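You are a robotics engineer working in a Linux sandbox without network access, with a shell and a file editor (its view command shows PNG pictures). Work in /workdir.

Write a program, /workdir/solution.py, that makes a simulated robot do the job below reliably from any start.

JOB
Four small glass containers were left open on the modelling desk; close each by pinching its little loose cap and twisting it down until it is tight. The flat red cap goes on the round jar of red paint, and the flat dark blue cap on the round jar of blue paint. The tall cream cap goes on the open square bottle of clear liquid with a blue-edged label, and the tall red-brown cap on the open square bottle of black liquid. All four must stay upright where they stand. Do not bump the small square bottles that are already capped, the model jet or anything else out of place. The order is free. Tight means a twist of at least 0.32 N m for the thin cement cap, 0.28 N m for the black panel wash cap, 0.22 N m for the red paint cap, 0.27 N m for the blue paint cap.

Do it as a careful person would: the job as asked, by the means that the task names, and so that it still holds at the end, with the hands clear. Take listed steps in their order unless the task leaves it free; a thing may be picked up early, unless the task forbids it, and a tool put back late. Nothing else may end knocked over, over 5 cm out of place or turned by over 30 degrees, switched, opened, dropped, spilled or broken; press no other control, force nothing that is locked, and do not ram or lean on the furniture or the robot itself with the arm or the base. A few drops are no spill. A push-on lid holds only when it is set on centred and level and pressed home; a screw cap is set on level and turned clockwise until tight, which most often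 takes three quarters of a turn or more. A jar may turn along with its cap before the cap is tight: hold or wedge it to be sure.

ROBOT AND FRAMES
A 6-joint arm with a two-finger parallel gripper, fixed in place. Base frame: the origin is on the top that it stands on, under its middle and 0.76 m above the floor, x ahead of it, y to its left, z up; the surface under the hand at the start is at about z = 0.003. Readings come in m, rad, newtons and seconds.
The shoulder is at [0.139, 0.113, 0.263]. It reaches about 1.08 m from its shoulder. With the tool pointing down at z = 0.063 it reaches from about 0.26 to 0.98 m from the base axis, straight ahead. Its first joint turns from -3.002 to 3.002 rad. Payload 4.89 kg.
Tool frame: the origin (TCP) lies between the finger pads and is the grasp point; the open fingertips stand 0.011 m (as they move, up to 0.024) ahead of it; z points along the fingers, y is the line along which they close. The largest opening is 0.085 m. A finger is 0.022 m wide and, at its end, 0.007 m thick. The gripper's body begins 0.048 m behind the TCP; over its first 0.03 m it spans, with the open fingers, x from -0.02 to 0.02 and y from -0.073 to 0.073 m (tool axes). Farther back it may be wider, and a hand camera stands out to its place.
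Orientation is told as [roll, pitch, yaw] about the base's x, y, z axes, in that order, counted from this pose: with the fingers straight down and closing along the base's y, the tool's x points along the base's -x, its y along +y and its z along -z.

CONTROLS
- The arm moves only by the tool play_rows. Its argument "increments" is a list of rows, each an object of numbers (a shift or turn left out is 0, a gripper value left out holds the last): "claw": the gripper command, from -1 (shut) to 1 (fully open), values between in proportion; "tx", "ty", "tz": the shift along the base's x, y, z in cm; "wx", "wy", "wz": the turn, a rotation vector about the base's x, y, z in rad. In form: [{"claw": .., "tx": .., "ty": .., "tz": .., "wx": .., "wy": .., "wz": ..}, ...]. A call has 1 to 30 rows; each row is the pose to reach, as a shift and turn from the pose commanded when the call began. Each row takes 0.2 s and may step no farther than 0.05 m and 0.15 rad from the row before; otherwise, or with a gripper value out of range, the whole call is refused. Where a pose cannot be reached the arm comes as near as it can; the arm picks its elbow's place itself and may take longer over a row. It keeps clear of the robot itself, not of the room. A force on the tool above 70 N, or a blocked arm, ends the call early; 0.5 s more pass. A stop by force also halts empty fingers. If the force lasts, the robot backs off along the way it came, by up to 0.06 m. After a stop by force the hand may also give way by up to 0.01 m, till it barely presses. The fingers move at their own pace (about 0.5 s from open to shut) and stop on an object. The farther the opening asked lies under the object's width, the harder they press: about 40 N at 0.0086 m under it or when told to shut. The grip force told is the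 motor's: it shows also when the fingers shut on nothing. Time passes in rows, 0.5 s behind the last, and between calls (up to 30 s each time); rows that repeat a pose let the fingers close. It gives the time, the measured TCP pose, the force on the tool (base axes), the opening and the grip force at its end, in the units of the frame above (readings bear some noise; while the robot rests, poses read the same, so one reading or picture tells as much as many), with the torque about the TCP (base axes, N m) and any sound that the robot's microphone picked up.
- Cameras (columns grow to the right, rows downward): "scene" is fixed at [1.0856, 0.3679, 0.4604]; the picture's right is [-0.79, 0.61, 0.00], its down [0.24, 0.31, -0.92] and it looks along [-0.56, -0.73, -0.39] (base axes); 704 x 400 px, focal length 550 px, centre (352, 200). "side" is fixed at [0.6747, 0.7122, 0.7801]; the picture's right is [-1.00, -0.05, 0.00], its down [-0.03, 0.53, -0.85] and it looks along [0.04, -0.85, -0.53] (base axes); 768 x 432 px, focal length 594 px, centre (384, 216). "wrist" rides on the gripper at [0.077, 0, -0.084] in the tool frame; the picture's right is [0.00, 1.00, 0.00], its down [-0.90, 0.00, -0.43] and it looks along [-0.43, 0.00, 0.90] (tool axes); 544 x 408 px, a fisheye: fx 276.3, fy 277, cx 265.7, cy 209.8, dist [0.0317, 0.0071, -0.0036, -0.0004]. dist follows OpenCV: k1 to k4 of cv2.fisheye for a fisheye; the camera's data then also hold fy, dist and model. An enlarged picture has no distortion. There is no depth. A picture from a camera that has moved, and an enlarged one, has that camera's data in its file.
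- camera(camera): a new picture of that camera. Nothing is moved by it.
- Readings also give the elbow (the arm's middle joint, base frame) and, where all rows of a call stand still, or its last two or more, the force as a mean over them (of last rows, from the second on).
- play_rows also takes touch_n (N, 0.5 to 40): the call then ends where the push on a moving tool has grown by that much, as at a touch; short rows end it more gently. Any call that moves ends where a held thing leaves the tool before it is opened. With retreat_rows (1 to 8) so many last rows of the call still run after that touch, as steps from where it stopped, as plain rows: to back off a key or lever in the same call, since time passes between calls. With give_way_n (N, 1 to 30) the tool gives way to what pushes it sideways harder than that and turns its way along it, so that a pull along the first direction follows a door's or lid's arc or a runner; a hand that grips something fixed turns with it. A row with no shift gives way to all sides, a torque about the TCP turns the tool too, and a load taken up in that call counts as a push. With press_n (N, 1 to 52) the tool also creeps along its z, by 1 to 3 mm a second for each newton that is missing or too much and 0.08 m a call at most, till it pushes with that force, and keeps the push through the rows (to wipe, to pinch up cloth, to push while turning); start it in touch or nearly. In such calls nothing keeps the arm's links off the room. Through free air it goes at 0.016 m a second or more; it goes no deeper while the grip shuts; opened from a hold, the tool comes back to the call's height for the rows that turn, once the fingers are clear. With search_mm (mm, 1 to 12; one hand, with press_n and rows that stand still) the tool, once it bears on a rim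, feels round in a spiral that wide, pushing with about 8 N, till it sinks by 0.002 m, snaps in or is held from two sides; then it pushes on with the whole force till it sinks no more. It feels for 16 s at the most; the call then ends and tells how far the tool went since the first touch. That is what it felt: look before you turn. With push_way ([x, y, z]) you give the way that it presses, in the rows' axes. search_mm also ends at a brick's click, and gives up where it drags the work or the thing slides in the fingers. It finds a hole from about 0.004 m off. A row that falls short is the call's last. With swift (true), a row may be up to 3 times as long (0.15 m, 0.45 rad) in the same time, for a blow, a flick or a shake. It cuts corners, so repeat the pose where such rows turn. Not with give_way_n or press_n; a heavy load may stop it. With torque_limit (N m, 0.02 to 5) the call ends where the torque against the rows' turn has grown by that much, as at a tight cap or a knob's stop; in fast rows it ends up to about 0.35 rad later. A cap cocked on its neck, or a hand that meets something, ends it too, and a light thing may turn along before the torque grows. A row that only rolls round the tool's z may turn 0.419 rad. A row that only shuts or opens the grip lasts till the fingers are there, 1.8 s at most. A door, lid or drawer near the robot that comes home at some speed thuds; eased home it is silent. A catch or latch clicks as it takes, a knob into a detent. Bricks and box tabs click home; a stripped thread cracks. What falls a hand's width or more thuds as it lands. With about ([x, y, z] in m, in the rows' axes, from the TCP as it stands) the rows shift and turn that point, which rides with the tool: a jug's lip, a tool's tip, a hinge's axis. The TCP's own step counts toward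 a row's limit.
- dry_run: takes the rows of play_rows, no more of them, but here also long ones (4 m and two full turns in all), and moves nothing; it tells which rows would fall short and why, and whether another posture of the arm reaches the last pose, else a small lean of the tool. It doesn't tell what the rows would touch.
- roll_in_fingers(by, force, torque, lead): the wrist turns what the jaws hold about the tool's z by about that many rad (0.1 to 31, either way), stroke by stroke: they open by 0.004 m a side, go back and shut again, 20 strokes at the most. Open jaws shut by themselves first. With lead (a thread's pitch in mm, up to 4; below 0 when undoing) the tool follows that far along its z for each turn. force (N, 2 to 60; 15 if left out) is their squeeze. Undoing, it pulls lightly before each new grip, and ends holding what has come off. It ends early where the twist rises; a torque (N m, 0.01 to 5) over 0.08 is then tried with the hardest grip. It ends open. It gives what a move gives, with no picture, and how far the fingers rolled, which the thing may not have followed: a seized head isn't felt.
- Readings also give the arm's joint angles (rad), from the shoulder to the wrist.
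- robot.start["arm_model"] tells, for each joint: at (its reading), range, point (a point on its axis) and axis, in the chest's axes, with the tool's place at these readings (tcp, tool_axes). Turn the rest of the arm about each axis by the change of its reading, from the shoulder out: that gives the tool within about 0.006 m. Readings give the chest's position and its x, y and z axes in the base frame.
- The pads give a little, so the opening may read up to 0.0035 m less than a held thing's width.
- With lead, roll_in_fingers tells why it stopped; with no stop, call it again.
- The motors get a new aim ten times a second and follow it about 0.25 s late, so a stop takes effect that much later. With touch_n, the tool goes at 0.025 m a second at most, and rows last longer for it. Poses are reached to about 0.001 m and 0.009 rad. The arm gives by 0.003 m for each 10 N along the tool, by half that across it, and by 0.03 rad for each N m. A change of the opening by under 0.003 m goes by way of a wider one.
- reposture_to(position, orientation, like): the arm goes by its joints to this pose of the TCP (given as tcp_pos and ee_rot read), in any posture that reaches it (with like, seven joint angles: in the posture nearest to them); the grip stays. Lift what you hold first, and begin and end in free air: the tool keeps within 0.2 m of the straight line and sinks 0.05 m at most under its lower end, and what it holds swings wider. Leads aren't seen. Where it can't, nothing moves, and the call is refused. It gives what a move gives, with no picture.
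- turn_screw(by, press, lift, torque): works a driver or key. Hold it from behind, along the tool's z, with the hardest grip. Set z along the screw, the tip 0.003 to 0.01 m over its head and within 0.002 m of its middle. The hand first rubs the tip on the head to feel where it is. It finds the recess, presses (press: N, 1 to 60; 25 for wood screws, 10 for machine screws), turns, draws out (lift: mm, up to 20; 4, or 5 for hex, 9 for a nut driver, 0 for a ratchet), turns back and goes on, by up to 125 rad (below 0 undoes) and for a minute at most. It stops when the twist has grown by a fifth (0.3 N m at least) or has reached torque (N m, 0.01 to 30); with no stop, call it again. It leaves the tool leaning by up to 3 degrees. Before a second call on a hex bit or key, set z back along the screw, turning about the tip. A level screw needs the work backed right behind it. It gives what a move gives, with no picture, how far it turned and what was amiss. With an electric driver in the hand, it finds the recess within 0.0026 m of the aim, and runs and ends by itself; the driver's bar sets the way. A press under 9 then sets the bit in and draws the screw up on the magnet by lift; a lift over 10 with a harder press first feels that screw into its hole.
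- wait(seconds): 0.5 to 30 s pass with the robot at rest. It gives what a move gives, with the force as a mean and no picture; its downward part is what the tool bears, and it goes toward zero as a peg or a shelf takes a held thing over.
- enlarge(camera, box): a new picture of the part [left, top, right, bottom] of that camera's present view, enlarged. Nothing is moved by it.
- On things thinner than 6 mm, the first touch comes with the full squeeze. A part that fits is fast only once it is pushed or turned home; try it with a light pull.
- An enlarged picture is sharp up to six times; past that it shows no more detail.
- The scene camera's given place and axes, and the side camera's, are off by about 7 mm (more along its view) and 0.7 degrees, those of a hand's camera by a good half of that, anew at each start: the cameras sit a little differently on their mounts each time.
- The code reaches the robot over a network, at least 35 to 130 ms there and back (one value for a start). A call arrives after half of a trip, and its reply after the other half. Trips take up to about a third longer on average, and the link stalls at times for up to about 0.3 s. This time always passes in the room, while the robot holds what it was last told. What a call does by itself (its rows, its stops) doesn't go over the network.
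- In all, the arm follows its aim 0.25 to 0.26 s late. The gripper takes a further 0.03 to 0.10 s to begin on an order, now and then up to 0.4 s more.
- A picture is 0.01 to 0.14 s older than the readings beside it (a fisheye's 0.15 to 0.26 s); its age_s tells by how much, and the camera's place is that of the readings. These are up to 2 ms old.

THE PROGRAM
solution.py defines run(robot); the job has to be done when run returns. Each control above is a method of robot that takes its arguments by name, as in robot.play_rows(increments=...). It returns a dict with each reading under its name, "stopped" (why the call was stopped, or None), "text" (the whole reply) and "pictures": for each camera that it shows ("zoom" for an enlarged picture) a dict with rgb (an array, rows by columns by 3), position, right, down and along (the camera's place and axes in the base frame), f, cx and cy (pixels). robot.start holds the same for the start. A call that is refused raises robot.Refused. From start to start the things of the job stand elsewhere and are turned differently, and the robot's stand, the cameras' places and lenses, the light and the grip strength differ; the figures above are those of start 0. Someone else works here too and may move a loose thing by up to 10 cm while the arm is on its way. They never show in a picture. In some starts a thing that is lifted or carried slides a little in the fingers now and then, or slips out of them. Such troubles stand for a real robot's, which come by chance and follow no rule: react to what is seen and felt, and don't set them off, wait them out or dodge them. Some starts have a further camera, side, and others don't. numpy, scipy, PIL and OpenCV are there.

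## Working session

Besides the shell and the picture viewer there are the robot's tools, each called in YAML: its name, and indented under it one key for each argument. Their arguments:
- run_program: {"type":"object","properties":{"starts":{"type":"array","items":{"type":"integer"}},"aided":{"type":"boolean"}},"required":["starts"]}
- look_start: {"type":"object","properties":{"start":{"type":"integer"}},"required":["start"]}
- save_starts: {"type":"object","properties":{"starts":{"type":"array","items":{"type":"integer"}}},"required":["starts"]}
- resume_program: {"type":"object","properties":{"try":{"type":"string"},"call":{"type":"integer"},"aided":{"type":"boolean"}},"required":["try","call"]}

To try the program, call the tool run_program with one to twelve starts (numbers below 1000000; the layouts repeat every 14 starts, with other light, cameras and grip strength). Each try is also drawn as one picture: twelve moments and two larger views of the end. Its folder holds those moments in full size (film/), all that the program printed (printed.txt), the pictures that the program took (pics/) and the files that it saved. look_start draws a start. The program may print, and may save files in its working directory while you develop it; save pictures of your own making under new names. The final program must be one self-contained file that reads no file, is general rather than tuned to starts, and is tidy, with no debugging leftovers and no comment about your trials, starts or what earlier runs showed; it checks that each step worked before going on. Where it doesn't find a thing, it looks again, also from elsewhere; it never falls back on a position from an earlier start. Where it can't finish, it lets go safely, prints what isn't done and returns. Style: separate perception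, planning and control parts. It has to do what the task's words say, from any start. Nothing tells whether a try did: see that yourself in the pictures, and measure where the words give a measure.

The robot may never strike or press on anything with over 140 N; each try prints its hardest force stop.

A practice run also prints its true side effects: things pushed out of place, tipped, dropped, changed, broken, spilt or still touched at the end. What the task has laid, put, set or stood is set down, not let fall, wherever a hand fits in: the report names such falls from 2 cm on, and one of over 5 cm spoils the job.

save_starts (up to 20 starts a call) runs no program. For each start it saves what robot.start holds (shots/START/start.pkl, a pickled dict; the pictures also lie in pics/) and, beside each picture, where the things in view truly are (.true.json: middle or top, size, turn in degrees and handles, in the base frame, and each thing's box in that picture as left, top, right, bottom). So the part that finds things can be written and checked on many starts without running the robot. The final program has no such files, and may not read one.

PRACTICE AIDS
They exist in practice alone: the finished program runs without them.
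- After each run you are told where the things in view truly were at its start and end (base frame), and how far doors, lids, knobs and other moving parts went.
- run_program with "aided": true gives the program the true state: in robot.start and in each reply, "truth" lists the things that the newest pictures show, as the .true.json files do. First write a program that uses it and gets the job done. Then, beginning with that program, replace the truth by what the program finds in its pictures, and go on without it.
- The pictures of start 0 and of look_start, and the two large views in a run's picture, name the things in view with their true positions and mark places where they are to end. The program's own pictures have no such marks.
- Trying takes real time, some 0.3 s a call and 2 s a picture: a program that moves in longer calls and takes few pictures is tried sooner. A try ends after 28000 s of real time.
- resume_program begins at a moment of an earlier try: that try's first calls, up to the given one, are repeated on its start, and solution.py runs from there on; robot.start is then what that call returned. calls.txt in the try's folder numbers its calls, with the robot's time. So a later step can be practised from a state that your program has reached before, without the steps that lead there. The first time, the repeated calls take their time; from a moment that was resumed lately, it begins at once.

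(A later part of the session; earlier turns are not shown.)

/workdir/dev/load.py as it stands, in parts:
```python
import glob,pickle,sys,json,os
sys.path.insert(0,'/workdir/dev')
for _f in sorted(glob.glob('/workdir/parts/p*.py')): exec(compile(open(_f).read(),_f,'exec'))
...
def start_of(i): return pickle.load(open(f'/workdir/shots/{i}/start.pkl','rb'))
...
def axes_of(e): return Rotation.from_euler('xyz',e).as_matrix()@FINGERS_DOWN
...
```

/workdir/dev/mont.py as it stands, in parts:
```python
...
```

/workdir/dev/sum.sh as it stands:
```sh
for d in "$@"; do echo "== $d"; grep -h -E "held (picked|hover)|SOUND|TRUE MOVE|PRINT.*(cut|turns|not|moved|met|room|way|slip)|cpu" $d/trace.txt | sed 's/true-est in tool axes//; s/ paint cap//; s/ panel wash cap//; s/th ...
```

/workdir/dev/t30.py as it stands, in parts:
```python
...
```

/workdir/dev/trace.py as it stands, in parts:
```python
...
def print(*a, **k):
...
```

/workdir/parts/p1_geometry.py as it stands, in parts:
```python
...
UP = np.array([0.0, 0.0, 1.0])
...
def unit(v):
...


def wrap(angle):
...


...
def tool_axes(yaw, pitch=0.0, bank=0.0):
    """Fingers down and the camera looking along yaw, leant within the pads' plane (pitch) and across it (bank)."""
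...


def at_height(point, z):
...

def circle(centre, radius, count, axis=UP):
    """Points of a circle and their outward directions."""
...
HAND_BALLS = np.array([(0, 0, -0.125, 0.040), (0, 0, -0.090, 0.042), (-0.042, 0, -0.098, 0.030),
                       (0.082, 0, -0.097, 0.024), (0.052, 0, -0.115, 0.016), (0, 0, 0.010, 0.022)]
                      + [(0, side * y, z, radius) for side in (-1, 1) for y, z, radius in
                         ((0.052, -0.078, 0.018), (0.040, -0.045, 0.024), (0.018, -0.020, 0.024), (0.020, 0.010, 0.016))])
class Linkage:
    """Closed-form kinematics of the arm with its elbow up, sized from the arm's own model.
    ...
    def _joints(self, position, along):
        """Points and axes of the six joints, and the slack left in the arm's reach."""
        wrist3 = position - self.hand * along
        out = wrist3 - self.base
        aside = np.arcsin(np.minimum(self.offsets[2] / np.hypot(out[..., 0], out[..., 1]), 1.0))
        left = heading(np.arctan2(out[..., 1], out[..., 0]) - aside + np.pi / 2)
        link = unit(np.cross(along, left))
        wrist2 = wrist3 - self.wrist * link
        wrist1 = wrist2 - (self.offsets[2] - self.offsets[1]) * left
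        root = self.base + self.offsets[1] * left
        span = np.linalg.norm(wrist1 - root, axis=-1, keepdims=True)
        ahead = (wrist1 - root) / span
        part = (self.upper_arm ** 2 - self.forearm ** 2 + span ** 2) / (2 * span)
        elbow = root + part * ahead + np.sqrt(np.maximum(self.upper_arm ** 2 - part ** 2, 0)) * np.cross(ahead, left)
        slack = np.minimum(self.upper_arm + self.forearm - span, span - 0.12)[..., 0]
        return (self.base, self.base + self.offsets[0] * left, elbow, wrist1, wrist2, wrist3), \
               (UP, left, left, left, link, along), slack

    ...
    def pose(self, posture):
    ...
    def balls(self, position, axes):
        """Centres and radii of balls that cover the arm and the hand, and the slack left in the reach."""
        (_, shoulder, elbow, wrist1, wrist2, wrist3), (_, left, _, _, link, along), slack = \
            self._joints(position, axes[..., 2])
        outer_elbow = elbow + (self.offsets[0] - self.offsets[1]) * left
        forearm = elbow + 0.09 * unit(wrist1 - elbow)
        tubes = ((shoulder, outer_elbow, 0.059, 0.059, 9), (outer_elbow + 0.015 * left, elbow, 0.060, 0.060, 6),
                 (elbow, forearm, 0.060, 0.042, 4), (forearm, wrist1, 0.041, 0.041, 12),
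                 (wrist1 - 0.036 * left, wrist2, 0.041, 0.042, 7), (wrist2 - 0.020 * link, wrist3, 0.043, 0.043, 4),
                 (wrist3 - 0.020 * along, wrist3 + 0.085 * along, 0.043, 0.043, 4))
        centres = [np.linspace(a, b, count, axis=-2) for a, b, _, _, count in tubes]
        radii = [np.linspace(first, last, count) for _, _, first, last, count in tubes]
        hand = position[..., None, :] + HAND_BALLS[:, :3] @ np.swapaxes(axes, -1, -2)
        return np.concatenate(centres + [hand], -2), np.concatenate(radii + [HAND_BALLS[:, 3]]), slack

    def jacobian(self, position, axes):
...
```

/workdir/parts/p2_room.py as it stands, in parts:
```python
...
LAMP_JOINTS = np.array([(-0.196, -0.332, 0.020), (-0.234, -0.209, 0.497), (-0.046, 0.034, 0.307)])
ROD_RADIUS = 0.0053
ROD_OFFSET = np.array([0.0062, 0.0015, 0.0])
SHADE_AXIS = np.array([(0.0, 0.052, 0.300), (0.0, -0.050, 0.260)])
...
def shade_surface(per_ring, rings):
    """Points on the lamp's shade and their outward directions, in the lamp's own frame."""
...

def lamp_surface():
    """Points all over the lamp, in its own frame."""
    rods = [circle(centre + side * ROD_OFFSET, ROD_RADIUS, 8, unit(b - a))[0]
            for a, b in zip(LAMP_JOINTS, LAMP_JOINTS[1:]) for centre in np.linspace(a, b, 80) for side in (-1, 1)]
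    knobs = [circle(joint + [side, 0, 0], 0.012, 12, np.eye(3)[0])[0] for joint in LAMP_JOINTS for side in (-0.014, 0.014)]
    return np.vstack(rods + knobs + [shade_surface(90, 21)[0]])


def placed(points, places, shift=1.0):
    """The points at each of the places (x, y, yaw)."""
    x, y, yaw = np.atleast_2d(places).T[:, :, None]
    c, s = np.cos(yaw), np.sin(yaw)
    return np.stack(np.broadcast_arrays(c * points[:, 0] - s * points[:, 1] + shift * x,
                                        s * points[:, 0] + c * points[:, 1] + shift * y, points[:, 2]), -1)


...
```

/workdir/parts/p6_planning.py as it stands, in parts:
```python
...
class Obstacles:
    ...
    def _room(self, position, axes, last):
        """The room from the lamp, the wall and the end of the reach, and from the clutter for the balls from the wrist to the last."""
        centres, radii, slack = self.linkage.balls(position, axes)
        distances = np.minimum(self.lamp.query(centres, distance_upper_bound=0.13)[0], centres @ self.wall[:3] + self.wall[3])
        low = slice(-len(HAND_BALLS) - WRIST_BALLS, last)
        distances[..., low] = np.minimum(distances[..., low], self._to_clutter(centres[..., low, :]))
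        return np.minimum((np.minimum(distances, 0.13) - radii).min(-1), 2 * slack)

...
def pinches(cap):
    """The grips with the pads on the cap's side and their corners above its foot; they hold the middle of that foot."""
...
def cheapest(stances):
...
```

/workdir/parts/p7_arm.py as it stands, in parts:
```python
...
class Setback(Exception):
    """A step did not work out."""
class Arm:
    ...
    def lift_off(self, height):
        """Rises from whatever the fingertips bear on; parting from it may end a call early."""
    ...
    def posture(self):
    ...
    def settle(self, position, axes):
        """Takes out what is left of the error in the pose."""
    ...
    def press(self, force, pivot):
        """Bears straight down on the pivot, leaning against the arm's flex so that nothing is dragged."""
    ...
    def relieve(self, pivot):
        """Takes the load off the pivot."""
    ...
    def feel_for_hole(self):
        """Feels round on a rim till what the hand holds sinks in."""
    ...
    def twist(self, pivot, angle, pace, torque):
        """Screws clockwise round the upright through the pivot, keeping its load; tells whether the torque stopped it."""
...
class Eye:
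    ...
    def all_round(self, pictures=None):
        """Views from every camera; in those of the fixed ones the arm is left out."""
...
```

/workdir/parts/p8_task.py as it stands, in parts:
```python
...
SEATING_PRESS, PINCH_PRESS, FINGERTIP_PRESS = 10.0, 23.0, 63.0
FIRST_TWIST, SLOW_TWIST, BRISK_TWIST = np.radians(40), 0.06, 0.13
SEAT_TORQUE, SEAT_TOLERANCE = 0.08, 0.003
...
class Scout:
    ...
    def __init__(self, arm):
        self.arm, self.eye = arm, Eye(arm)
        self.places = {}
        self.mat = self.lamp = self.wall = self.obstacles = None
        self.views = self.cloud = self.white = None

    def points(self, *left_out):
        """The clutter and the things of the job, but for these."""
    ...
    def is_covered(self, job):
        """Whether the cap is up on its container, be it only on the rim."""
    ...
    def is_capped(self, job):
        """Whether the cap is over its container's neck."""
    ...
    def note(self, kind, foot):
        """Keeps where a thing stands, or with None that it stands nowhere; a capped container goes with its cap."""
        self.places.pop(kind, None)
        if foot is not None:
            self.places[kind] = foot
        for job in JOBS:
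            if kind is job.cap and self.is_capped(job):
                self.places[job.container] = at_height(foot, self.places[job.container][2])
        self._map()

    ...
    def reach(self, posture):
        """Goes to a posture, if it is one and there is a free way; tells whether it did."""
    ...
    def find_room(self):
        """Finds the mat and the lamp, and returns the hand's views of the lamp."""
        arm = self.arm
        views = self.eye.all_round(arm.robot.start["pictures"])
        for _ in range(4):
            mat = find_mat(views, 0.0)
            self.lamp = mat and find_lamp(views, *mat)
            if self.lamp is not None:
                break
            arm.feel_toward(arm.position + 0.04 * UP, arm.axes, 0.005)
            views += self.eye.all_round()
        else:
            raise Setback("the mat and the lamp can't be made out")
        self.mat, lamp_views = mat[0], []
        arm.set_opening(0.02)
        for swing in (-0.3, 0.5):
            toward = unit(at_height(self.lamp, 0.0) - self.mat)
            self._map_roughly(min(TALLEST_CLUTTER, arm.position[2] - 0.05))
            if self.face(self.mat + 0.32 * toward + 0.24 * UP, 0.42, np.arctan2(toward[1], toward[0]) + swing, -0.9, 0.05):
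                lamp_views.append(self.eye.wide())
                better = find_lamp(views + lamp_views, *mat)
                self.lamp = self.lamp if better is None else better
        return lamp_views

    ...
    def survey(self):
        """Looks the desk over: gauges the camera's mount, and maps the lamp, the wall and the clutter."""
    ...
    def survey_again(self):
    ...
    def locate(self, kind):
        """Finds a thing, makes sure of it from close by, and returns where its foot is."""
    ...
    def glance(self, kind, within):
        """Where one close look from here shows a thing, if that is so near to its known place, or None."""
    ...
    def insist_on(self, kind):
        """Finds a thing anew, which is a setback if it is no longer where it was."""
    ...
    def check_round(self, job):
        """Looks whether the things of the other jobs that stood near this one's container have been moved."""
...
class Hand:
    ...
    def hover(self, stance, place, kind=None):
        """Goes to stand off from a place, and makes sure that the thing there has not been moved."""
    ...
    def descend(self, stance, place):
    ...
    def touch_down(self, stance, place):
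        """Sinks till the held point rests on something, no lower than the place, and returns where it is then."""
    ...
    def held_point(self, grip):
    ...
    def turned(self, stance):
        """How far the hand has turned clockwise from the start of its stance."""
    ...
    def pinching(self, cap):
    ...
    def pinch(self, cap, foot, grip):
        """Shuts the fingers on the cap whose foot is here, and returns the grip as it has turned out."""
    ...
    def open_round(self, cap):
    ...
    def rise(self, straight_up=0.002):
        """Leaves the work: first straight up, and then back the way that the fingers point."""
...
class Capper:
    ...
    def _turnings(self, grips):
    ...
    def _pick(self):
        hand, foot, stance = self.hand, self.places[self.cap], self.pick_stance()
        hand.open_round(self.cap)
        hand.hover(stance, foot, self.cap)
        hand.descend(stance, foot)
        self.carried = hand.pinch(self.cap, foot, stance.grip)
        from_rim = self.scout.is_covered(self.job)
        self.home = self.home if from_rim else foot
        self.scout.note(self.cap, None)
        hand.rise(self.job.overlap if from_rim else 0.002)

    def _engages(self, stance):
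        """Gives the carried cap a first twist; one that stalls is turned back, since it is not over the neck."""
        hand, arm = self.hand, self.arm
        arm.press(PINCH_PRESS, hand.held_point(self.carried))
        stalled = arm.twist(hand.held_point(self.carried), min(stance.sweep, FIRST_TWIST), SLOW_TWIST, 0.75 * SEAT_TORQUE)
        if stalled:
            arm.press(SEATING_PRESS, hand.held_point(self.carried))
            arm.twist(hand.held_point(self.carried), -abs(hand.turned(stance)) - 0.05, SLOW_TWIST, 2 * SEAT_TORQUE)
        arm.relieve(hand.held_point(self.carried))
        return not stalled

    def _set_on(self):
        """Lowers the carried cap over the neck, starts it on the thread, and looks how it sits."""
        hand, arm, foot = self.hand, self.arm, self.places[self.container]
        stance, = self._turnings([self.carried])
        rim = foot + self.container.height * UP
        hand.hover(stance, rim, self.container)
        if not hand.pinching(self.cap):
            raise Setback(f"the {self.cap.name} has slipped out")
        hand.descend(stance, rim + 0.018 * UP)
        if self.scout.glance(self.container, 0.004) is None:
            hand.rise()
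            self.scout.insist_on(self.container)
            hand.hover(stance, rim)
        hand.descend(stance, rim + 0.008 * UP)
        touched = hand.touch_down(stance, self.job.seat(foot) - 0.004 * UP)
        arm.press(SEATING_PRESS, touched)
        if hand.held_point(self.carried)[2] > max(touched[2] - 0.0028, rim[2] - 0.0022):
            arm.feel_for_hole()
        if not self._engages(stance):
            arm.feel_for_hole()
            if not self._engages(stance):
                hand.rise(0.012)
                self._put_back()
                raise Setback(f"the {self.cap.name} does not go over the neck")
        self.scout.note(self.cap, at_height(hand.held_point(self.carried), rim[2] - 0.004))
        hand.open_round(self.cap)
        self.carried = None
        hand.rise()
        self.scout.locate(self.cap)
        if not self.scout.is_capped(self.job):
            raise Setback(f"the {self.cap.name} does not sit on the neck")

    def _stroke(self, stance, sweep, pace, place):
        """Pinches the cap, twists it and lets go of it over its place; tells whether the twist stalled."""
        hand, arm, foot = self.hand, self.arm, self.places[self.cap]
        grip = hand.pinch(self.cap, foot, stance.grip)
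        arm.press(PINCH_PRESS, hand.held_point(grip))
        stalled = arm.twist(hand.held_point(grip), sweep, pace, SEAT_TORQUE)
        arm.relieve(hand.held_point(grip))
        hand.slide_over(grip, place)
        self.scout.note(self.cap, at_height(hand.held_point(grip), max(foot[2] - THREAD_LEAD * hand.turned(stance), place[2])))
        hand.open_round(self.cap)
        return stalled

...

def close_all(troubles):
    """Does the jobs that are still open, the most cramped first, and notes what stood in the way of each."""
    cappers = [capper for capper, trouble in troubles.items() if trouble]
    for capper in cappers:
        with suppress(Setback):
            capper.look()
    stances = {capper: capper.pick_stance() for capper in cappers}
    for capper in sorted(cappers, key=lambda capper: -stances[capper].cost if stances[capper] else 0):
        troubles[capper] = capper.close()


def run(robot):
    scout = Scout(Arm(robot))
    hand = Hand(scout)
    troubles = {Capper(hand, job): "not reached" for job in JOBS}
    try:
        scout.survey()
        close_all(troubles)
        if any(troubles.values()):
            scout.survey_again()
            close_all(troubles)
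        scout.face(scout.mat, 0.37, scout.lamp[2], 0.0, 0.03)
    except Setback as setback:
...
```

View /workdir/tmp/a.png

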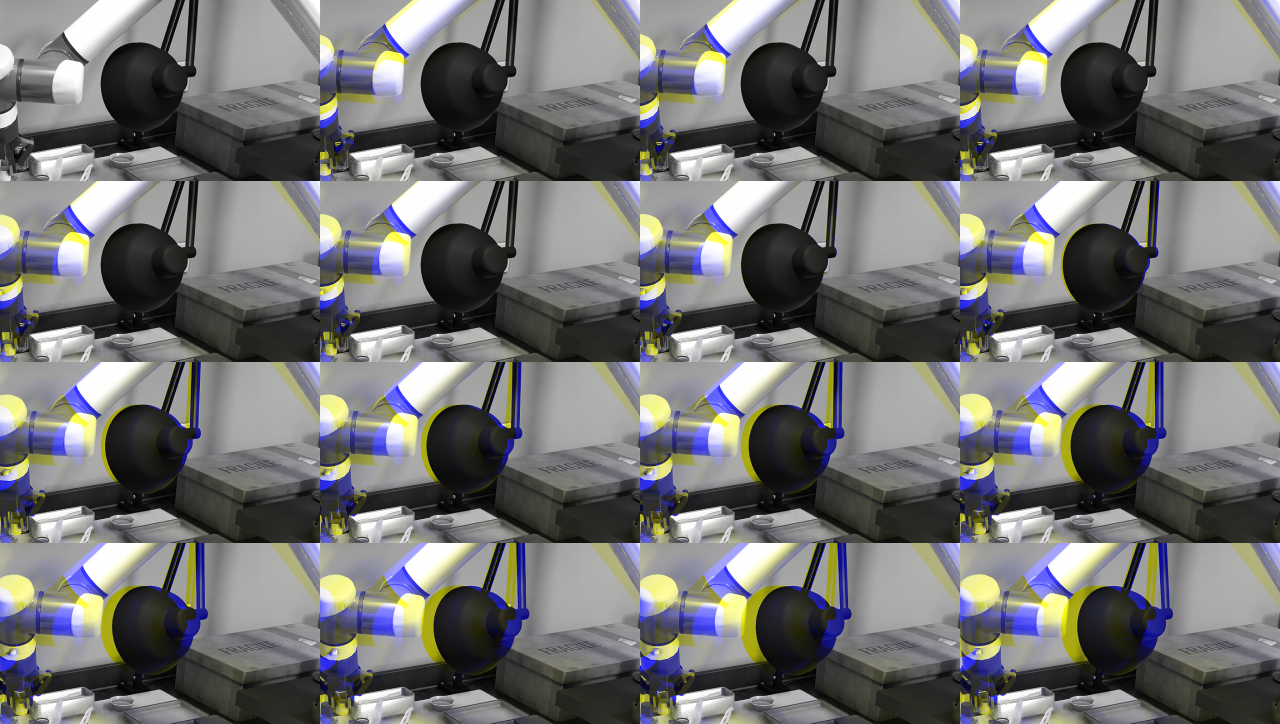

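```bash
cd /workdir; cat > dev/t32.py <<'E'
import sys; sys.path.insert(0,'/workdir/dev')
from load import *
import re
np.set_printoptions(precision=3,suppress=True,linewidth=200)
L=Linkage(start_of(105))
back,rim=SHADE_AXIS; ax=unit(rim-back); e1=np.array([1.,0,0]); e2=np.cross(e1,ax); e2*=np.sign(e2[2])
def true_caps(p,a):
    (b,sh,el,w1,w2,w3),(_,left,_,_,link,along),_=L._joints(p,a[:,2]); f=unit(w1-el); oe=el+(L.offsets[0]-L.offsets[1])*left; u=unit(oe-sh)
    T=[(sh,sh+.4*u,.05),(el+.02*left,el+.14*left,.055),(el+.01*f,el+.39*f,.038),(w1-.02*left,w1+.12*left,.04),(w2-.01*link,w2+.11*link,.04),(w3-.02*along,w3+.06*along,.04)]
    return np.vstack([np.linspace(a,b,60) for a,b,_ in T]),np.repeat([t[2] for t in T],60)
poses=[]
for d in sorted(glob.glob('runs/02[89]_start*')):
    n=int(d.split('start')[1])
    if n%14 in (4,13): continue
    st=None
    for l in open(d+'/trace.txt'):
        m=re.search(r'down yaw (\S+) pitch (\S+) bank (\S+)',l)
        if m: st=np.radians(list(map(float,m.groups())))
        m=re.search(r'(twist|set_opening) p \[([^\]]*)\] roll (\S+)',l)
        if m and st is not None:
            p=np.array(m[2].split(),float)/1000
            if p[2]>0.1: continue
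            ys=st[0]-np.radians(np.arange(-10,140,1.0)); A=tool_axes(ys,st[1],st[2]); rl=L.posture(np.broadcast_to(p,(len(ys),3)),A)[:,5]
            poses.append((n,tuple(np.degrees(st).round()),true_caps(p,A[np.argmin(abs(wrap(rl-np.radians(float(m[3])))))])))
log=pickle.load(open('runs/033_start105/log.pkl','rb'))
probe=[true_caps(np.array(p),axes_of(e)) for p,e,z in log]+[true_caps(np.array([0.6436, -0.3469, 0.0881]),axes_of([-0.016, 0.49, 1.101]))]
def test(name,pts):
    P=np.vstack([pts,shade_surface(90,21)[0]])+[.395,-.19,0]; tree=cKDTree(P)
    print(name,'probe',[round((tree.query(c)[0]-r).min()*1000) for c,r in probe])
    out={}
    for n,st,(c,r) in poses:
        d=tree.query(c)[0]-r; k=(n,int(d.argmin()//60),st); out[k]=min(out.get(k,99),round(d.min()*1000))
    print('    ',[(v,k[0],k[1],[int(x) for x in k[2]]) for k,v in sorted(out.items(),key=lambda kv:kv[1])[:7]])
test('round',np.zeros((0,3)))
for N,ph in ((4,45),(6,0),(6,30),(8,22.5)):
    a=np.radians(ph+np.arange(N+1)*360/N); C=rim+0.086/np.cos(np.pi/N)*(np.outer(np.cos(a),e1)+np.outer(np.sin(a),e2))
    test('%d-gon %g'%(N,ph),np.vstack([np.linspace(C[i],C[i+1],40) for i in range(N)]))
for ext in (0.02,0.03,0.04):
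    test('longer %g'%ext,np.vstack([circle(rim+s*ax,0.086,90,ax)[0] for s in np.linspace(0,ext,6)]))
test('back cyl',np.vstack([circle(rim-s*ax,0.086,90,ax)[0] for s in np.linspace(0,0.04,6)]))
E
python dev/t32.py
```

```text
round probe [27, 36, 34, 32, 29, 27, 25, 23, 20, 18, 16, 14, 12, 9, 7, 5, 13]
     [(19, 43, 1, [255, 0, -4]), (19, 104, 2, [270, -28, 0]), (20, 44, 1, [300, 0, 0]), (20, 49, 2, [85, 28, 0]), (20, 54, 2, [90, 28, 0]), (20, 105, 2, [90, 28, 0]), (21, 100, 1, [275, 0, -2])]
4-gon 45 probe [-8, 1, -2, -4, -6, -8, -10, -12, -15, -16, -19, -20, -22, -23, -24, -25, -21]
     [(5, 47, 2, [40, -4, 0]), (5, 49, 2, [40, -4, 0]), (5, 103, 2, [40, -4, 0]), (6, 53, 2, [40, -4, 0]), (6, 54, 2, [40, -4, 0]), (6, 105, 2, [40, -4, 0]), (7, 44, 2, [40, -4, 0])]
6-gon 0 probe [19, 27, 24, 22, 20, 18, 15, 13, 10, 9, 6, 3, 1, -1, -4, -6, 8]
     [(14, 43, 2, [340, -8, 0]), (16, 49, 2, [85, 28, 0]), (16, 104, 2, [270, -28, 0]), (17, 54, 2, [90, 28, 0]), (17, 100, 2, [325, -8, 0]), (17, 105, 2, [90, 28, 0]), (19, 43, 1, [255, 0, -4])]
6-gon 30 probe [19, 29, 27, 26, 23, 22, 20, 18, 16, 14, 12, 11, 8, 6, 2, 0, 4]
     [(12, 43, 2, [255, 0, -4]), (12, 54, 2, [90, 28, 0]), (12, 104, 2, [270, -28, 0]), (12, 105, 2, [90, 28, 0]), (13, 49, 2, [85, 28, 0]), (16, 43, 2, [270, -24, 0]), (16, 44, 2, [300, 0, 0])]
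8-gon 22.5 probe [27, 36, 33, 31, 29, 27, 25, 22, 20, 18, 15, 13, 11, 8, 6, 4, 12]
     [(16, 49, 2, [85, 28, 0]), (16, 104, 2, [270, -28, 0]), (17, 43, 2, [340, -8, 0]), (17, 54, 2, [90, 28, 0]), (17, 105, 2, [90, 28, 0]), (19, 43, 1, [255, 0, -4]), (19, 100, 2, [325, -8, 0])]
longer 0.02 probe [27, 36, 34, 32, 29, 27, 25, 23, 20, 18, 16, 14, 11, 9, 6, 4, 13]
     [(12, 104, 2, [270, -28, 0]), (13, 54, 2, [90, 28, 0]), (13, 105, 2, [90, 28, 0]), (14, 49, 2, [85, 28, 0]), (15, 49, 4, [35, 0, -6]), (17, 43, 2, [50, -8, 0]), (17, 103, 4, [40, 0, -4])]
longer 0.03 probe [27, 36, 34, 32, 29, 27, 25, 23, 20, 18, 16, 13, 11, 8, 4, 2, 13]
     [(8, 49, 4, [35, 0, -6]), (9, 54, 2, [90, 28, 0]), (9, 104, 2, [270, -28, 0]), (10, 105, 2, [90, 28, 0]), (11, 49, 2, [85, 28, 0]), (11, 104, 2, [50, -12, 0]), (12, 43, 2, [50, -8, 0])]
longer 0.04 probe [27, 36, 34, 32, 29, 27, 25, 23, 20, 18, 14, 11, 9, 6, 2, 0, 13]
     [(3, 49, 4, [35, 0, -6]), (4, 103, 4, [345, 8, 0]), (6, 104, 2, [50, -12, 0]), (6, 104, 2, [270, -28, 0]), (7, 54, 2, [90, 28, 0]), (7, 105, 2, [90, 28, 0]), (8, 43, 2, [50, -8, 0])]
back cyl probe [25, 34, 32, 30, 28, 27, 25, 22, 20, 18, 16, 14, 12, 9, 7, 5, 12]
     [(5, 43, 1, [255, 0, -4]), (7, 44, 1, [300, 0, 0]), (7, 100, 1, [275, 0, -2]), (10, 100, 1, [325, -8, 0]), (11, 43, 1, [340, -8, 0]), (12, 47, 2, [40, -4, 0]), (13, 49, 2, [40, -4, 0])]
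```

```bash
cd /workdir; cat >> dev/t32.py <<'E'
for p in (6,8,10):
    S=shade_surface(120,21)[0]; along=(S-back)@ax; u,v=(S-back)@e1,(S-back)@e2
    k=np.hypot(u,v)/(abs(u)**p+abs(v)**p)**(1/p)
    test('super %d'%p,back+np.outer(along,ax)+np.outer(u*k,e1)+np.outer(v*k,e2))
E
python dev/t32.py | tail -6; cat parts/p3_stereo.py
```

```text
super 6 probe [5, 14, 11, 9, 7, 5, 3, 1, -2, -3, -6, -8, -10, -12, -14, -16, -9]
     [(13, 47, 2, [40, -4, 0]), (13, 49, 2, [40, -4, 0]), (13, 53, 2, [40, -4, 0]), (13, 103, 2, [40, -4, 0]), (14, 54, 2, [40, -4, 0]), (14, 105, 2, [40, -4, 0]), (15, 43, 2, [340, -8, 0])]
super 8 probe [2, 11, 8, 6, 4, 2, 0, -2, -5, -7, -9, -11, -13, -15, -17, -19, -12]
     [(11, 47, 2, [40, -4, 0]), (11, 49, 2, [40, -4, 0]), (11, 53, 2, [40, -4, 0]), (11, 103, 2, [40, -4, 0]), (12, 54, 2, [40, -4, 0]), (12, 100, 2, [40, -4, 0]), (12, 105, 2, [40, -4, 0])]
super 10 probe [0, 9, 6, 4, 2, 0, -2, -4, -7, -8, -11, -13, -15, -17, -19, -20, -14]
     [(9, 47, 2, [40, -4, 0]), (9, 53, 2, [40, -4, 0]), (10, 49, 2, [40, -4, 0]), (10, 54, 2, [40, -4, 0]), (10, 103, 2, [40, -4, 0]), (11, 100, 2, [40, -4, 0]), (11, 105, 2, [40, -4, 0])]


# ======================================================================================
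# Perception of depth: the mount of the hand's camera and the shape of the clutter
# ======================================================================================


def grey(view):
    return cv2.cvtColor(view.rgb, cv2.COLOR_RGB2GRAY)


def ray_gaps(starts_a, rays_a, starts_b, rays_b):
    """By what angle two rays miss each other, and where they come closest."""
    base, normal = starts_b - starts_a, np.cross(rays_a, rays_b)
    square = np.maximum(dot(normal, normal), 1e-9)
    far_a, far_b = dot(np.cross(base, rays_b), normal) / square, dot(np.cross(base, rays_a), normal) / square
    miss = dot(base, normal) / np.sqrt(square) / np.hypot(far_a, far_b)
    return miss, starts_a + far_a[..., None] * rays_a, np.minimum(far_a, far_b)


def matched_features(views):
    """Pairs of views and of rays, in each camera's own axes, that show the same spot."""
    sift, features = cv2.SIFT_create(900, contrastThreshold=0.02), []
    for view in views:
        clear = cv2.erode(view.clear.astype(np.uint8), np.ones((9, 9)))
        spots, marks = sift.detectAndCompute(cv2.resize(grey(view), None, fx=2, fy=2, interpolation=cv2.INTER_CUBIC),
                                             cv2.resize(clear, None, fx=2, fy=2))
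        sharp = [k for k, spot in enumerate(spots) if spot.size < 24]
        pixels = (np.array([spots[k].pt for k in sharp]).reshape(-1, 2) - 0.75) / 2
        features.append((view.local_rays(pixels), marks[sharp] if sharp else None))
    pairs = []
    for a, b in itertools.combinations(range(len(views)), 2):
        (rays_a, marks_a), (rays_b, marks_b) = features[a], features[b]
        if min(len(rays_a), len(rays_b)) < 10 or not 0.04 < np.linalg.norm(views[a].position - views[b].position) < 0.4:
            continue
        found = [(best.queryIdx, best.trainIdx) for best, second in cv2.BFMatcher().knnMatch(marks_a, marks_b, k=2)
                 if best.distance < 0.72 * second.distance]
        first, other = np.array(found, int).reshape(-1, 2).T
        miss, points, far = ray_gaps(views[a].position, rays_a[first] @ views[a].axes.T,
                                     views[b].position, rays_b[other] @ views[b].axes.T)
        good = (abs(miss) < 0.06) & (far > 0.1) & (points[:, 2] > -0.08) & (points[:, 2] < 0.2)
        pairs += [(a, b, *rays_a[i], *rays_b[j]) for i, j in zip(first[good], other[good])]
    return np.array(pairs).reshape(-1, 8)


def find_mount(views):
    """The correction to the given pose of the hand's camera that makes the rays of matched features meet."""
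    pairs = matched_features(views)
    positions = np.array([view.given_position for view in views])
    axes = np.array([view.given_axes for view in views])

    def misses(correction):
        starts, turned = positions + axes @ correction[:3], axes @ turn(correction[3:])
        a, b = pairs[:, :2].T.astype(int)
        return ray_gaps(starts[a], (turned[a] @ pairs[:, 2:5, None])[..., 0],
                        starts[b], (turned[b] @ pairs[:, 5:8, None])[..., 0])[0]

    correction = np.zeros(6)
    for scale in (0.01, 0.003, 0.001):
        correction = least_squares(lambda guess: np.r_[misses(guess), 0.05 * guess], correction,
                                   loss="cauchy", f_scale=scale).x
    return correction, int((abs(misses(correction)) < 0.002).sum())


class Plumb:
    """The fine detail of a view, as a camera at the same spot would see it that points straight down."""

    WINDOW = (7, 7)

    def __init__(self, view, focal):
        self.position, self.focal = view.position, focal
        rays = view.rays(view.pixels()[::8, ::8][view.clear[::8, ::8]])
        spots = (focal * rays[:, :2] / np.maximum(-rays[:, 2:], 0.01)).clip(-focal, focal)
        self.corner = np.floor(spots.min(0))
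        across = np.stack(np.meshgrid(*map(np.arange, self.corner, spots.max(0))), -1) / focal
        rays = np.dstack([across, -np.ones(across.shape[:2])])
        pixels = view.project(view.position + rays)
        seen = view.inside(pixels) & (sample(view.clear.astype(np.float32), pixels) > 0.99)
        self.seen = cv2.erode(seen.astype(np.uint8), np.ones(self.WINDOW), borderValue=0)
        blur = 0.55 * max(view.focal[0] / focal, 1.0)
        image = np.log(sample(cv2.GaussianBlur(grey(view).astype(np.float32), (0, 0), blur), pixels) + 25)
        detail = image - cv2.GaussianBlur(image, (0, 0), 2.0)
        self.detail = self.seen * detail / np.sqrt(cv2.blur(detail * detail, self.WINDOW) + 0.004 ** 2)
        slopes = [np.int16(1000 * cv2.Sobel(image, -1, *way, scale=1 / 8)) for way in ((1, 0), (0, 1))]
        self.edges = np.nonzero(cv2.Canny(*slopes, 10, 18, L2gradient=True) * self.seen)
        self.rays = rays[self.edges]

    def likeness(self, other, z):
        """At each edge pixel, how well the other view agrees if it lies at height z, and whether that view sees it."""
        scale = (self.position[2] - z) / (other.position[2] - z)
        shift = self.focal * (self.position - other.position)[:2] / (other.position[2] - z) + scale * self.corner - other.corner
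        seen = other.seen[tuple((scale * self.edges[k] + shift[1 - k]).astype(int).clip(0, other.seen.shape[k] - 1) for k in (0, 1))]
        detail = cv2.warpAffine(other.detail, np.c_[scale * np.eye(2), shift], self.detail.shape[::-1],
                                flags=cv2.WARP_INVERSE_MAP | cv2.INTER_LINEAR)
        return cv2.blur(detail * self.detail, self.WINDOW)[self.edges].clip(0, 1) * seen, seen

    def edge_points(self, others, highest):
        """Where the edges lie in space, as far as the other views agree on it beyond doubt."""
        base = np.median([np.linalg.norm(other.position - self.position) for other in others])
        nearness = np.arange(1 / (self.position[2] + 0.015), 1 / (self.position[2] - highest), 1 / (self.focal * base))
        scores = np.zeros((len(nearness), len(self.rays)), np.float32)
        for level, z in enumerate(self.position[2] - 1 / nearness):
            alike, seen = np.sum([self.likeness(other, z) for other in others], axis=0)
            scores[level] = alike / np.maximum(seen + 0.3, 2.3)
        best, each = scores.argmax(0).clip(1, len(nearness) - 2), np.arange(len(self.rays))
        below, peak, above = (scores[best + k, each] for k in (-1, 0, 1))
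        rival = np.where(abs(np.arange(len(nearness))[:, None] - best) > 4, scores, 0).max(0)
        sure = (peak > 0.4) & (peak > rival + 0.05) & (peak > np.maximum(below, above))
        level = best[sure] + 0.5 * (above - below)[sure] / (2 * peak - above - below)[sure]
        return self.position + self.rays[sure] / np.interp(level, np.arange(len(nearness)), nearness)[:, None]


def edge_cloud(views, focal, highest, tolerance, witnesses):
    """Points on the edges of things, kept if so many further views find them as well."""
    plumbs = [Plumb(view, focal) for view in views]
    clouds = []
    for plumb in plumbs:
        others = sorted(plumbs, key=lambda other: np.linalg.norm(other.position - plumb.position))[1:6]
        clouds.append(plumb.edge_points(others, highest))
    points = np.vstack(clouds)
    votes = sum(np.isfinite(cKDTree(cloud * [1, 1, 0.5]).query(points * [1, 1, 0.5], distance_upper_bound=tolerance)[0])
                for cloud in clouds)
    return points[votes > witnesses]


def tidied(cloud):
    """The cloud, thinned out and rid of lone specks; a fourth column tells how far a sparse point may be doubted."""
    _, first, counts = np.unique(np.floor(cloud / 0.0015), axis=0, return_index=True, return_counts=True)
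    points = cloud[first]
    links = cKDTree(points).query_pairs(0.007, output_type="ndarray").T
    _, clumps = connected_components(coo_matrix((np.ones(links.shape[1]), links), shape=(len(points),) * 2), directed=False)
    solid = cKDTree(points[np.bincount(clumps, counts)[clumps] >= 40])
    points = points[np.isfinite(solid.query(points, distance_upper_bound=0.013)[0])]
    density = cKDTree(cloud * [1, 1, 0.6]).query_ball_point(points * [1, 1, 0.6], 0.003, return_length=True)
    return np.c_[points, 0.010 * np.maximum(1 - density / 16, 0)]


def find_wall(cloud, rough):
    """The plane of the outermost long line of raised edges behind a rough plane, or that plane if there is none."""
    behind = cloud[(abs(cloud[:, :3] @ rough[:3] + rough[3] + 0.045) < 0.055) & (cloud[:, 2] > 0.02), :3]
    lines = []
    for normal in turn(np.outer(np.radians(np.arange(-4, 4.1, 0.25)), UP)) @ rough[:3]:
        cells = np.unique(np.c_[np.round(behind @ normal / 0.003), np.round(behind @ np.cross(normal, UP) / 0.01)], axis=0)
        offsets, lengths = np.unique(cells[:, 0], return_counts=True)
        if lengths.max(initial=0) >= 15:
            lines.append(((lengths ** 2).sum(), np.r_[normal, -0.003 * offsets[lengths > 0.6 * lengths.max()].min() - 0.003]))
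    return max(lines, key=lambda line: line[0])[1] if lines else rough
```

```bash
cd /workdir
cat > dev/ed.py <<'E'
class Ed:
    def __init__(s,p): s.p='/workdir/'+p; s.s=open(s.p).read()
    def rep(s,a,b,n=1):
        assert s.s.count(a)==n,(a,s.s.count(a)); s.s=s.s.replace(a,b); return s
    def between(s,a,b,new):
        i=s.s.index(a); j=s.s.index(b,i); s.s=s.s[:i]+new+s.s[j:]; return s
    def save(s): open(s.p,'w').write(s.s)
E
python - <<'E'
import sys; sys.path.insert(0,'dev')
from ed import Ed
e=Ed('parts/p2_room.py')
e.between('def lamp_surface','def placed','''def lamp_surface():
    """Points all round the lamp, in its own frame; the shade is squared off, which keeps the arm well away from its rim."""
    rods = [circle(centre + side * ROD_OFFSET, ROD_RADIUS, 8, unit(b - a))[0]
            for a, b in zip(LAMP_JOINTS, LAMP_JOINTS[1:]) for centre in np.linspace(a, b, 80) for side in (-1, 1)]
    knobs = [circle(joint + [side, 0, 0], 0.012, 12, np.eye(3)[0])[0] for joint in LAMP_JOINTS for side in (-0.014, 0.014)]
    shade, axis = shade_surface(120, 21)[0], unit(SHADE_AXIS[1] - SHADE_AXIS[0])
    outward = np.cross(axis, np.cross(shade - SHADE_AXIS[0], axis))
    bulge = 1 / np.linalg.norm(unit(np.c_[outward[:, 0], np.hypot(*outward.T[1:])]), 7, axis=1, keepdims=True) - 1
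    return np.vstack(rods + knobs + [shade + bulge * outward])


''').save()
e=Ed('parts/p1_geometry.py')
e.rep('''        aside = np.arcsin(np.minimum(self.offsets[2] / np.hypot(out[..., 0], out[..., 1]), 1.0))
''','''        radius = np.hypot(out[..., 0], out[..., 1])
        aside = np.arcsin(np.minimum(self.offsets[2] / radius, 1.0))
''')
e.rep('''        slack = np.minimum(self.upper_arm + self.forearm - span, span - 0.12)[..., 0]
''','''        slack = np.min([self.upper_arm + self.forearm - span[..., 0], span[..., 0] - 0.12, (radius - self.offsets[2]) / 6], axis=0)
''')
e.rep('''"""Centres and radii of balls that cover the arm and the hand, and the slack left in the reach."""''','''"""Centres and radii of balls that cover the arm and the hand, and how far the arm is from its limits and from itself."""''')
e.rep('''        return np.concatenate(centres + [hand], -2), np.concatenate(radii + [HAND_BALLS[:, 3]]), slack
''','''        trunk = np.concatenate([centres[0], np.linspace(self.base - 0.12 * UP, shoulder, 4, axis=-2)], -2)
        apart = np.linalg.norm(hand[..., None, :] - trunk[..., None, :, :], axis=-1) - HAND_BALLS[:, 3:] - 0.06
        own_room = np.minimum(2 * slack, apart.min((-2, -1)))
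        return np.concatenate(centres + [hand], -2), np.concatenate(radii + [HAND_BALLS[:, 3]]), own_room
''').save()
e=Ed('parts/p6_planning.py')
e.rep("centres, radii, slack = self.linkage.balls","centres, radii, own_room = self.linkage.balls").rep(".min(-1), 2 * slack)",".min(-1), own_room)")
e.rep("The room from the lamp, the wall and the end of the reach, and from","The room from the lamp, the wall and the arm itself, and from").save()
e=Ed('parts/p8_task.py')
e.rep('''        self.views = self.cloud = self.white = None
''','''        self.views = self.cloud = self.white = None
        self.first_views = self.eye.all_round(arm.robot.start["pictures"])
''')
e.rep('''        arm = self.arm
        views = self.eye.all_round(arm.robot.start["pictures"])
''','''        arm, views = self.arm, self.first_views
''')
e.rep('''            if kind is job.cap and self.is_capped(job):
                self.places[job.container] = at_height(foot, self.places[job.container][2])
''','''            if kind is job.cap and self.is_covered(job):
                under = at_height(foot, self.places[job.container][2])
                if self.is_capped(job) or np.linalg.norm(under - self.places[job.container]) > 0.008:
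                    self.places[job.container] = under
''')
e.rep('''        from_rim = self.scout.is_covered(self.job)
        self.home = self.home if from_rim else foot
        self.scout.note(self.cap, None)
        hand.rise(self.job.overlap if from_rim else 0.002)
''','''        self.home = foot
        self.scout.note(self.cap, None)
        hand.rise()
''')
e.between('    def _engages','    def _stroke','''    def _engages(self, stance):
        """Gives the pinched cap a first twist; one that stalls is turned back, since it may not be over the neck."""
        hand, arm, grip = self.hand, self.arm, stance.grip
        arm.press(PINCH_PRESS, hand.held_point(grip))
        stalled = arm.twist(hand.held_point(grip), min(stance.sweep, FIRST_TWIST), SLOW_TWIST, 0.75 * SEAT_TORQUE)
        if stalled:
            arm.press(SEATING_PRESS, hand.held_point(grip))
            arm.twist(hand.held_point(grip), -max(hand.turned(stance), 0.02), SLOW_TWIST, 2 * SEAT_TORQUE)
        arm.relieve(hand.held_point(grip))
        return not stalled

    def _start_thread(self, stance):
        """Lowers the carried cap on the neck and starts it there; it is then never lifted off, lest the container come along."""
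        hand, arm, foot = self.hand, self.arm, self.places[self.container]
        rim = foot[2] + self.container.height
        touched = hand.touch_down(stance, self.job.seat(foot) - 0.004 * UP)
        self.carried = None
        self.scout.note(self.cap, at_height(touched, rim))
        arm.press(SEATING_PRESS, touched)
        if hand.held_point(stance.grip)[2] > max(touched[2] - 0.0028, rim - 0.0022):
            arm.feel_for_hole()
        if not self._engages(stance):
            arm.feel_for_hole()
            self._engages(stance)
        hand.open_round(self.cap)
        hand.rise()
        self.scout.locate(self.cap)
        if not self.scout.is_capped(self.job):
            raise Setback(f"the {self.cap.name} does not sit on the neck")

    def _set_on(self):
        """Brings the carried cap over the neck, looking to the last whether the container is still there, and starts it."""
        hand = self.hand
        stance, = self._turnings([self.carried])
        rim = self.places[self.container] + self.container.height * UP
        hand.hover(stance, rim, self.container)
        if not hand.pinching(self.cap):
            raise Setback(f"the {self.cap.name} has slipped out")
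        hand.descend(stance, rim + 0.018 * UP)
        if self.scout.glance(self.container, 0.004) is None:
            hand.rise()
            self.scout.insist_on(self.container)
            hand.hover(stance, rim)
        hand.descend(stance, rim + 0.008 * UP)
        self._start_thread(stance)

    def _straddle(self):
        """Brings the open fingers down round the cap on its container, and returns the stance to turn it in."""
        hand, foot = self.hand, self.places[self.cap]
        self.scout.check_round(self.job)
        stance = cheapest(self._turnings(pinches(self.cap)))
        hand.open_round(self.cap)
        hand.hover(stance, foot, self.cap)
        hand.descend(stance, foot)
        return stance

    def _set_right(self):
        """Eases a cap that lies on the rim over to the middle, and starts it anew."""
        hand, stance, foot = self.hand, self._straddle(), self.places[self.cap]
        self.carried = hand.pinch(self.cap, foot, stance.grip)
        stance = replace(stance, grip=self.carried)
        self.arm.lift_off(0.003)
        self.arm.settle(*stance.pose(at_height(self.places[self.container], foot[2] + 0.003)))
        self._start_thread(stance)

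''')
e.rep('''        hand, arm, foot = self.hand, self.arm, self.places[self.cap]
        self.scout.check_round(self.job)
        stance, seat = cheapest(self._turnings(pinches(self.cap))), self.job.seat(self.places[self.container])
        hand.open_round(self.cap)
        hand.hover(stance, foot, self.cap)
        hand.descend(stance, foot)
        stalls, turn_left = 0, (foot[2] - seat[2] + SEAT_TOLERANCE) / THREAD_LEAD
''','''        hand, arm, stance = self.hand, self.arm, self._straddle()
        seat = self.job.seat(self.places[self.container])
        stalls, turn_left = 0, (self.places[self.cap][2] - seat[2] + SEAT_TOLERANCE) / THREAD_LEAD
''')
e.rep('''                if not self.scout.is_capped(self.job):
                    if not self.carried:
                        self._pick()
                    self._set_on()
''','''                if self.carried or not self.scout.is_covered(self.job):
                    if not self.carried:
                        self._pick()
                    self._set_on()
                elif not self.scout.is_capped(self.job):
                    self._set_right()
''')
e.rep('''def close_all(troubles):''','''def persist(step):
    """Takes a step, and after a setback twice more."""
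    for _ in range(2):
        try:
            return step()
        except Setback as setback:
            print(f"Trying again: {setback}")
    return step()


def close_all(troubles):''')
e.rep("        scout.survey()\n","        persist(scout.survey)\n").rep("            scout.survey_again()\n","            persist(scout.survey_again)\n")
e.save()
E
python dev/t30.py 102
```

```text
[ 0.191 -0.338  0.282] [0.0, 0.002, 0.0] [-1.58, -0.305, 0.0, 2.253, 1.948, 1.573, -1.578]
(array([ 0.735, -0.14 ,  0.   ]), np.float64(0.0)) [ 0.444 -0.191  0.003] [ 0.445 -0.19   0.   ]
[[ 0.191 -0.338  0.282  0.     0.002 -1.578]
 [ 0.056 -0.26   0.289 -0.058 -0.216 -1.349]
 [ 0.229 -0.182  0.373  0.103  0.43   0.429]
 [ 0.523 -0.034  0.448 -0.612  0.675  2.126]
 [ 0.622 -0.039  0.447 -0.551  0.712  2.626]]
room [0.002 0.021 0.04  0.057 0.057 0.053 0.05  0.046 0.043 0.041 0.039 0.036 0.035 0.035 0.036 0.039 0.043 0.049 0.044 0.039 0.04  0.051 0.058 0.057 0.06  0.068 0.07  0.07  0.07  0.07  0.07  0.07  0.07
 0.07  0.07  0.07  0.07  0.07  0.07  0.07 ]
0.004098498989767715 898 0.001122953619860778
```

save_starts:
  starts: [1000,1001,1002,1003,1004,1005,1006,1007,1008,1009,1010,1011,1012,1013,1014,1015,1016,1017,1018,1019]

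```text
shots/1000: start.pkl, pics/000_scene.true.json, pics/000_wrist.true.json, pics/000_side.true.json
shots/1001: start.pkl, pics/000_scene.true.json, pics/000_wrist.true.json, pics/000_side.true.json
shots/1002: start.pkl, pics/000_scene.true.json, pics/000_wrist.true.json, pics/000_side.true.json
shots/1003: start.pkl, pics/000_scene.true.json, pics/000_wrist.true.json, pics/000_side.true.json
shots/1004: start.pkl, pics/000_scene.true.json, pics/000_wrist.true.json, pics/000_side.true.json
shots/1005: start.pkl, pics/000_scene.true.json, pics/000_wrist.true.json, pics/000_side.true.json
shots/1006: start.pkl, pics/000_scene.true.json, pics/000_wrist.true.json, pics/000_side.true.json
shots/1007: start.pkl, pics/000_scene.true.json, pics/000_wrist.true.json, pics/000_side.true.json
shots/1008: start.pkl, pics/000_scene.true.json, pics/000_wrist.true.json, pics/000_side.true.json
shots/1009: start.pkl, pics/000_scene.true.json, pics/000_wrist.true.json, pics/000_side.true.json
shots/1010: start.pkl, pics/000_scene.true.json, pics/000_wrist.true.json, pics/000_side.true.json
shots/1011: start.pkl, pics/000_scene.true.json, pics/000_wrist.true.json, pics/000_side.true.json
shots/1012: start.pkl, pics/000_scene.true.json, pics/000_wrist.true.json, pics/000_side.true.json
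shots/1013: start.pkl, pics/000_scene.true.json, pics/000_wrist.true.json, pics/000_side.true.json
shots/1014: start.pkl, pics/000_scene.true.json, pics/000_wrist.true.json, pics/000_side.true.json
shots/1015: start.pkl, pics/000_scene.true.json, pics/000_wrist.true.json, pics/000_side.true.json
shots/1016: start.pkl, pics/000_scene.true.json, pics/000_wrist.true.json, pics/000_side.true.json
shots/1017: start.pkl, pics/000_scene.true.json, pics/000_wrist.true.json, pics/000_side.true.json
shots/1018: start.pkl, pics/000_scene.true.json, pics/000_wrist.true.json, pics/000_side.true.json
shots/1019: start.pkl, pics/000_scene.true.json, pics/000_wrist.true.json, pics/000_side.true.json
```

save_starts:
  starts: [1020,1021,1022,1023,1024,1025,1026,1027,1028,1029,1030,1031,1032,1033,1034,1035,1036,1037,1038,1039]

```text
shots/1020: start.pkl, pics/000_scene.true.json, pics/000_wrist.true.json, pics/000_side.true.json
shots/1021: start.pkl, pics/000_scene.true.json, pics/000_wrist.true.json, pics/000_side.true.json
shots/1022: start.pkl, pics/000_scene.true.json, pics/000_wrist.true.json, pics/000_side.true.json
shots/1023: start.pkl, pics/000_scene.true.json, pics/000_wrist.true.json, pics/000_side.true.json
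shots/1024: start.pkl, pics/000_scene.true.json, pics/000_wrist.true.json, pics/000_side.true.json
shots/1025: start.pkl, pics/000_scene.true.json, pics/000_wrist.true.json, pics/000_side.true.json
shots/1026: start.pkl, pics/000_scene.true.json, pics/000_wrist.true.json, pics/000_side.true.json
shots/1027: start.pkl, pics/000_scene.true.json, pics/000_wrist.true.json, pics/000_side.true.json
shots/1028: start.pkl, pics/000_scene.true.json, pics/000_wrist.true.json, pics/000_side.true.json
shots/1029: start.pkl, pics/000_scene.true.json, pics/000_wrist.true.json, pics/000_side.true.json
shots/1030: start.pkl, pics/000_scene.true.json, pics/000_wrist.true.json, pics/000_side.true.json
shots/1031: start.pkl, pics/000_scene.true.json, pics/000_wrist.true.json, pics/000_side.true.json
shots/1032: start.pkl, pics/000_scene.true.json, pics/000_wrist.true.json, pics/000_side.true.json
shots/1033: start.pkl, pics/000_scene.true.json, pics/000_wrist.true.json, pics/000_side.true.json
shots/1034: start.pkl, pics/000_scene.true.json, pics/000_wrist.true.json, pics/000_side.true.json
shots/1035: start.pkl, pics/000_scene.true.json, pics/000_wrist.true.json, pics/000_side.true.json
shots/1036: start.pkl, pics/000_scene.true.json, pics/000_wrist.true.json, pics/000_side.true.json
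shots/1037: start.pkl, pics/000_scene.true.json, pics/000_wrist.true.json, pics/000_side.true.json
shots/1038: start.pkl, pics/000_scene.true.json, pics/000_wrist.true.json, pics/000_side.true.json
shots/1039: start.pkl, pics/000_scene.true.json, pics/000_wrist.true.json, pics/000_side.true.json
```

save_starts:
  starts: [1040,1041,1042,1043,1044,1045,1046,1047,1048,1049,1050,1051,1052,1053,1054,1055,1056,1057,1058,1059]

```text
shots/1040: start.pkl, pics/000_scene.true.json, pics/000_wrist.true.json, pics/000_side.true.json
shots/1041: start.pkl, pics/000_scene.true.json, pics/000_wrist.true.json, pics/000_side.true.json
shots/1042: start.pkl, pics/000_scene.true.json, pics/000_wrist.true.json, pics/000_side.true.json
shots/1043: start.pkl, pics/000_scene.true.json, pics/000_wrist.true.json, pics/000_side.true.json
shots/1044: start.pkl, pics/000_scene.true.json, pics/000_wrist.true.json, pics/000_side.true.json
shots/1045: start.pkl, pics/000_scene.true.json, pics/000_wrist.true.json, pics/000_side.true.json
shots/1046: start.pkl, pics/000_scene.true.json, pics/000_wrist.true.json, pics/000_side.true.json
shots/1047: start.pkl, pics/000_scene.true.json, pics/000_wrist.true.json, pics/000_side.true.json
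shots/1048: start.pkl, pics/000_scene.true.json, pics/000_wrist.true.json, pics/000_side.true.json
shots/1049: start.pkl, pics/000_scene.true.json, pics/000_wrist.true.json, pics/000_side.true.json
shots/1050: start.pkl, pics/000_scene.true.json, pics/000_wrist.true.json, pics/000_side.true.json
shots/1051: start.pkl, pics/000_scene.true.json, pics/000_wrist.true.json, pics/000_side.true.json
shots/1052: start.pkl, pics/000_scene.true.json, pics/000_wrist.true.json, pics/000_side.true.json
shots/1053: start.pkl, pics/000_scene.true.json, pics/000_wrist.true.json, pics/000_side.true.json
shots/1054: start.pkl, pics/000_scene.true.json, pics/000_wrist.true.json, pics/000_side.true.json
shots/1055: start.pkl, pics/000_scene.true.json, pics/000_wrist.true.json, pics/000_side.true.json
shots/1056: start.pkl, pics/000_scene.true.json, pics/000_wrist.true.json, pics/000_side.true.json
shots/1057: start.pkl, pics/000_scene.true.json, pics/000_wrist.true.json, pics/000_side.true.json
shots/1058: start.pkl, pics/000_scene.true.json, pics/000_wrist.true.json, pics/000_side.true.json
shots/1059: start.pkl, pics/000_scene.true.json, pics/000_wrist.true.json, pics/000_side.true.json
```

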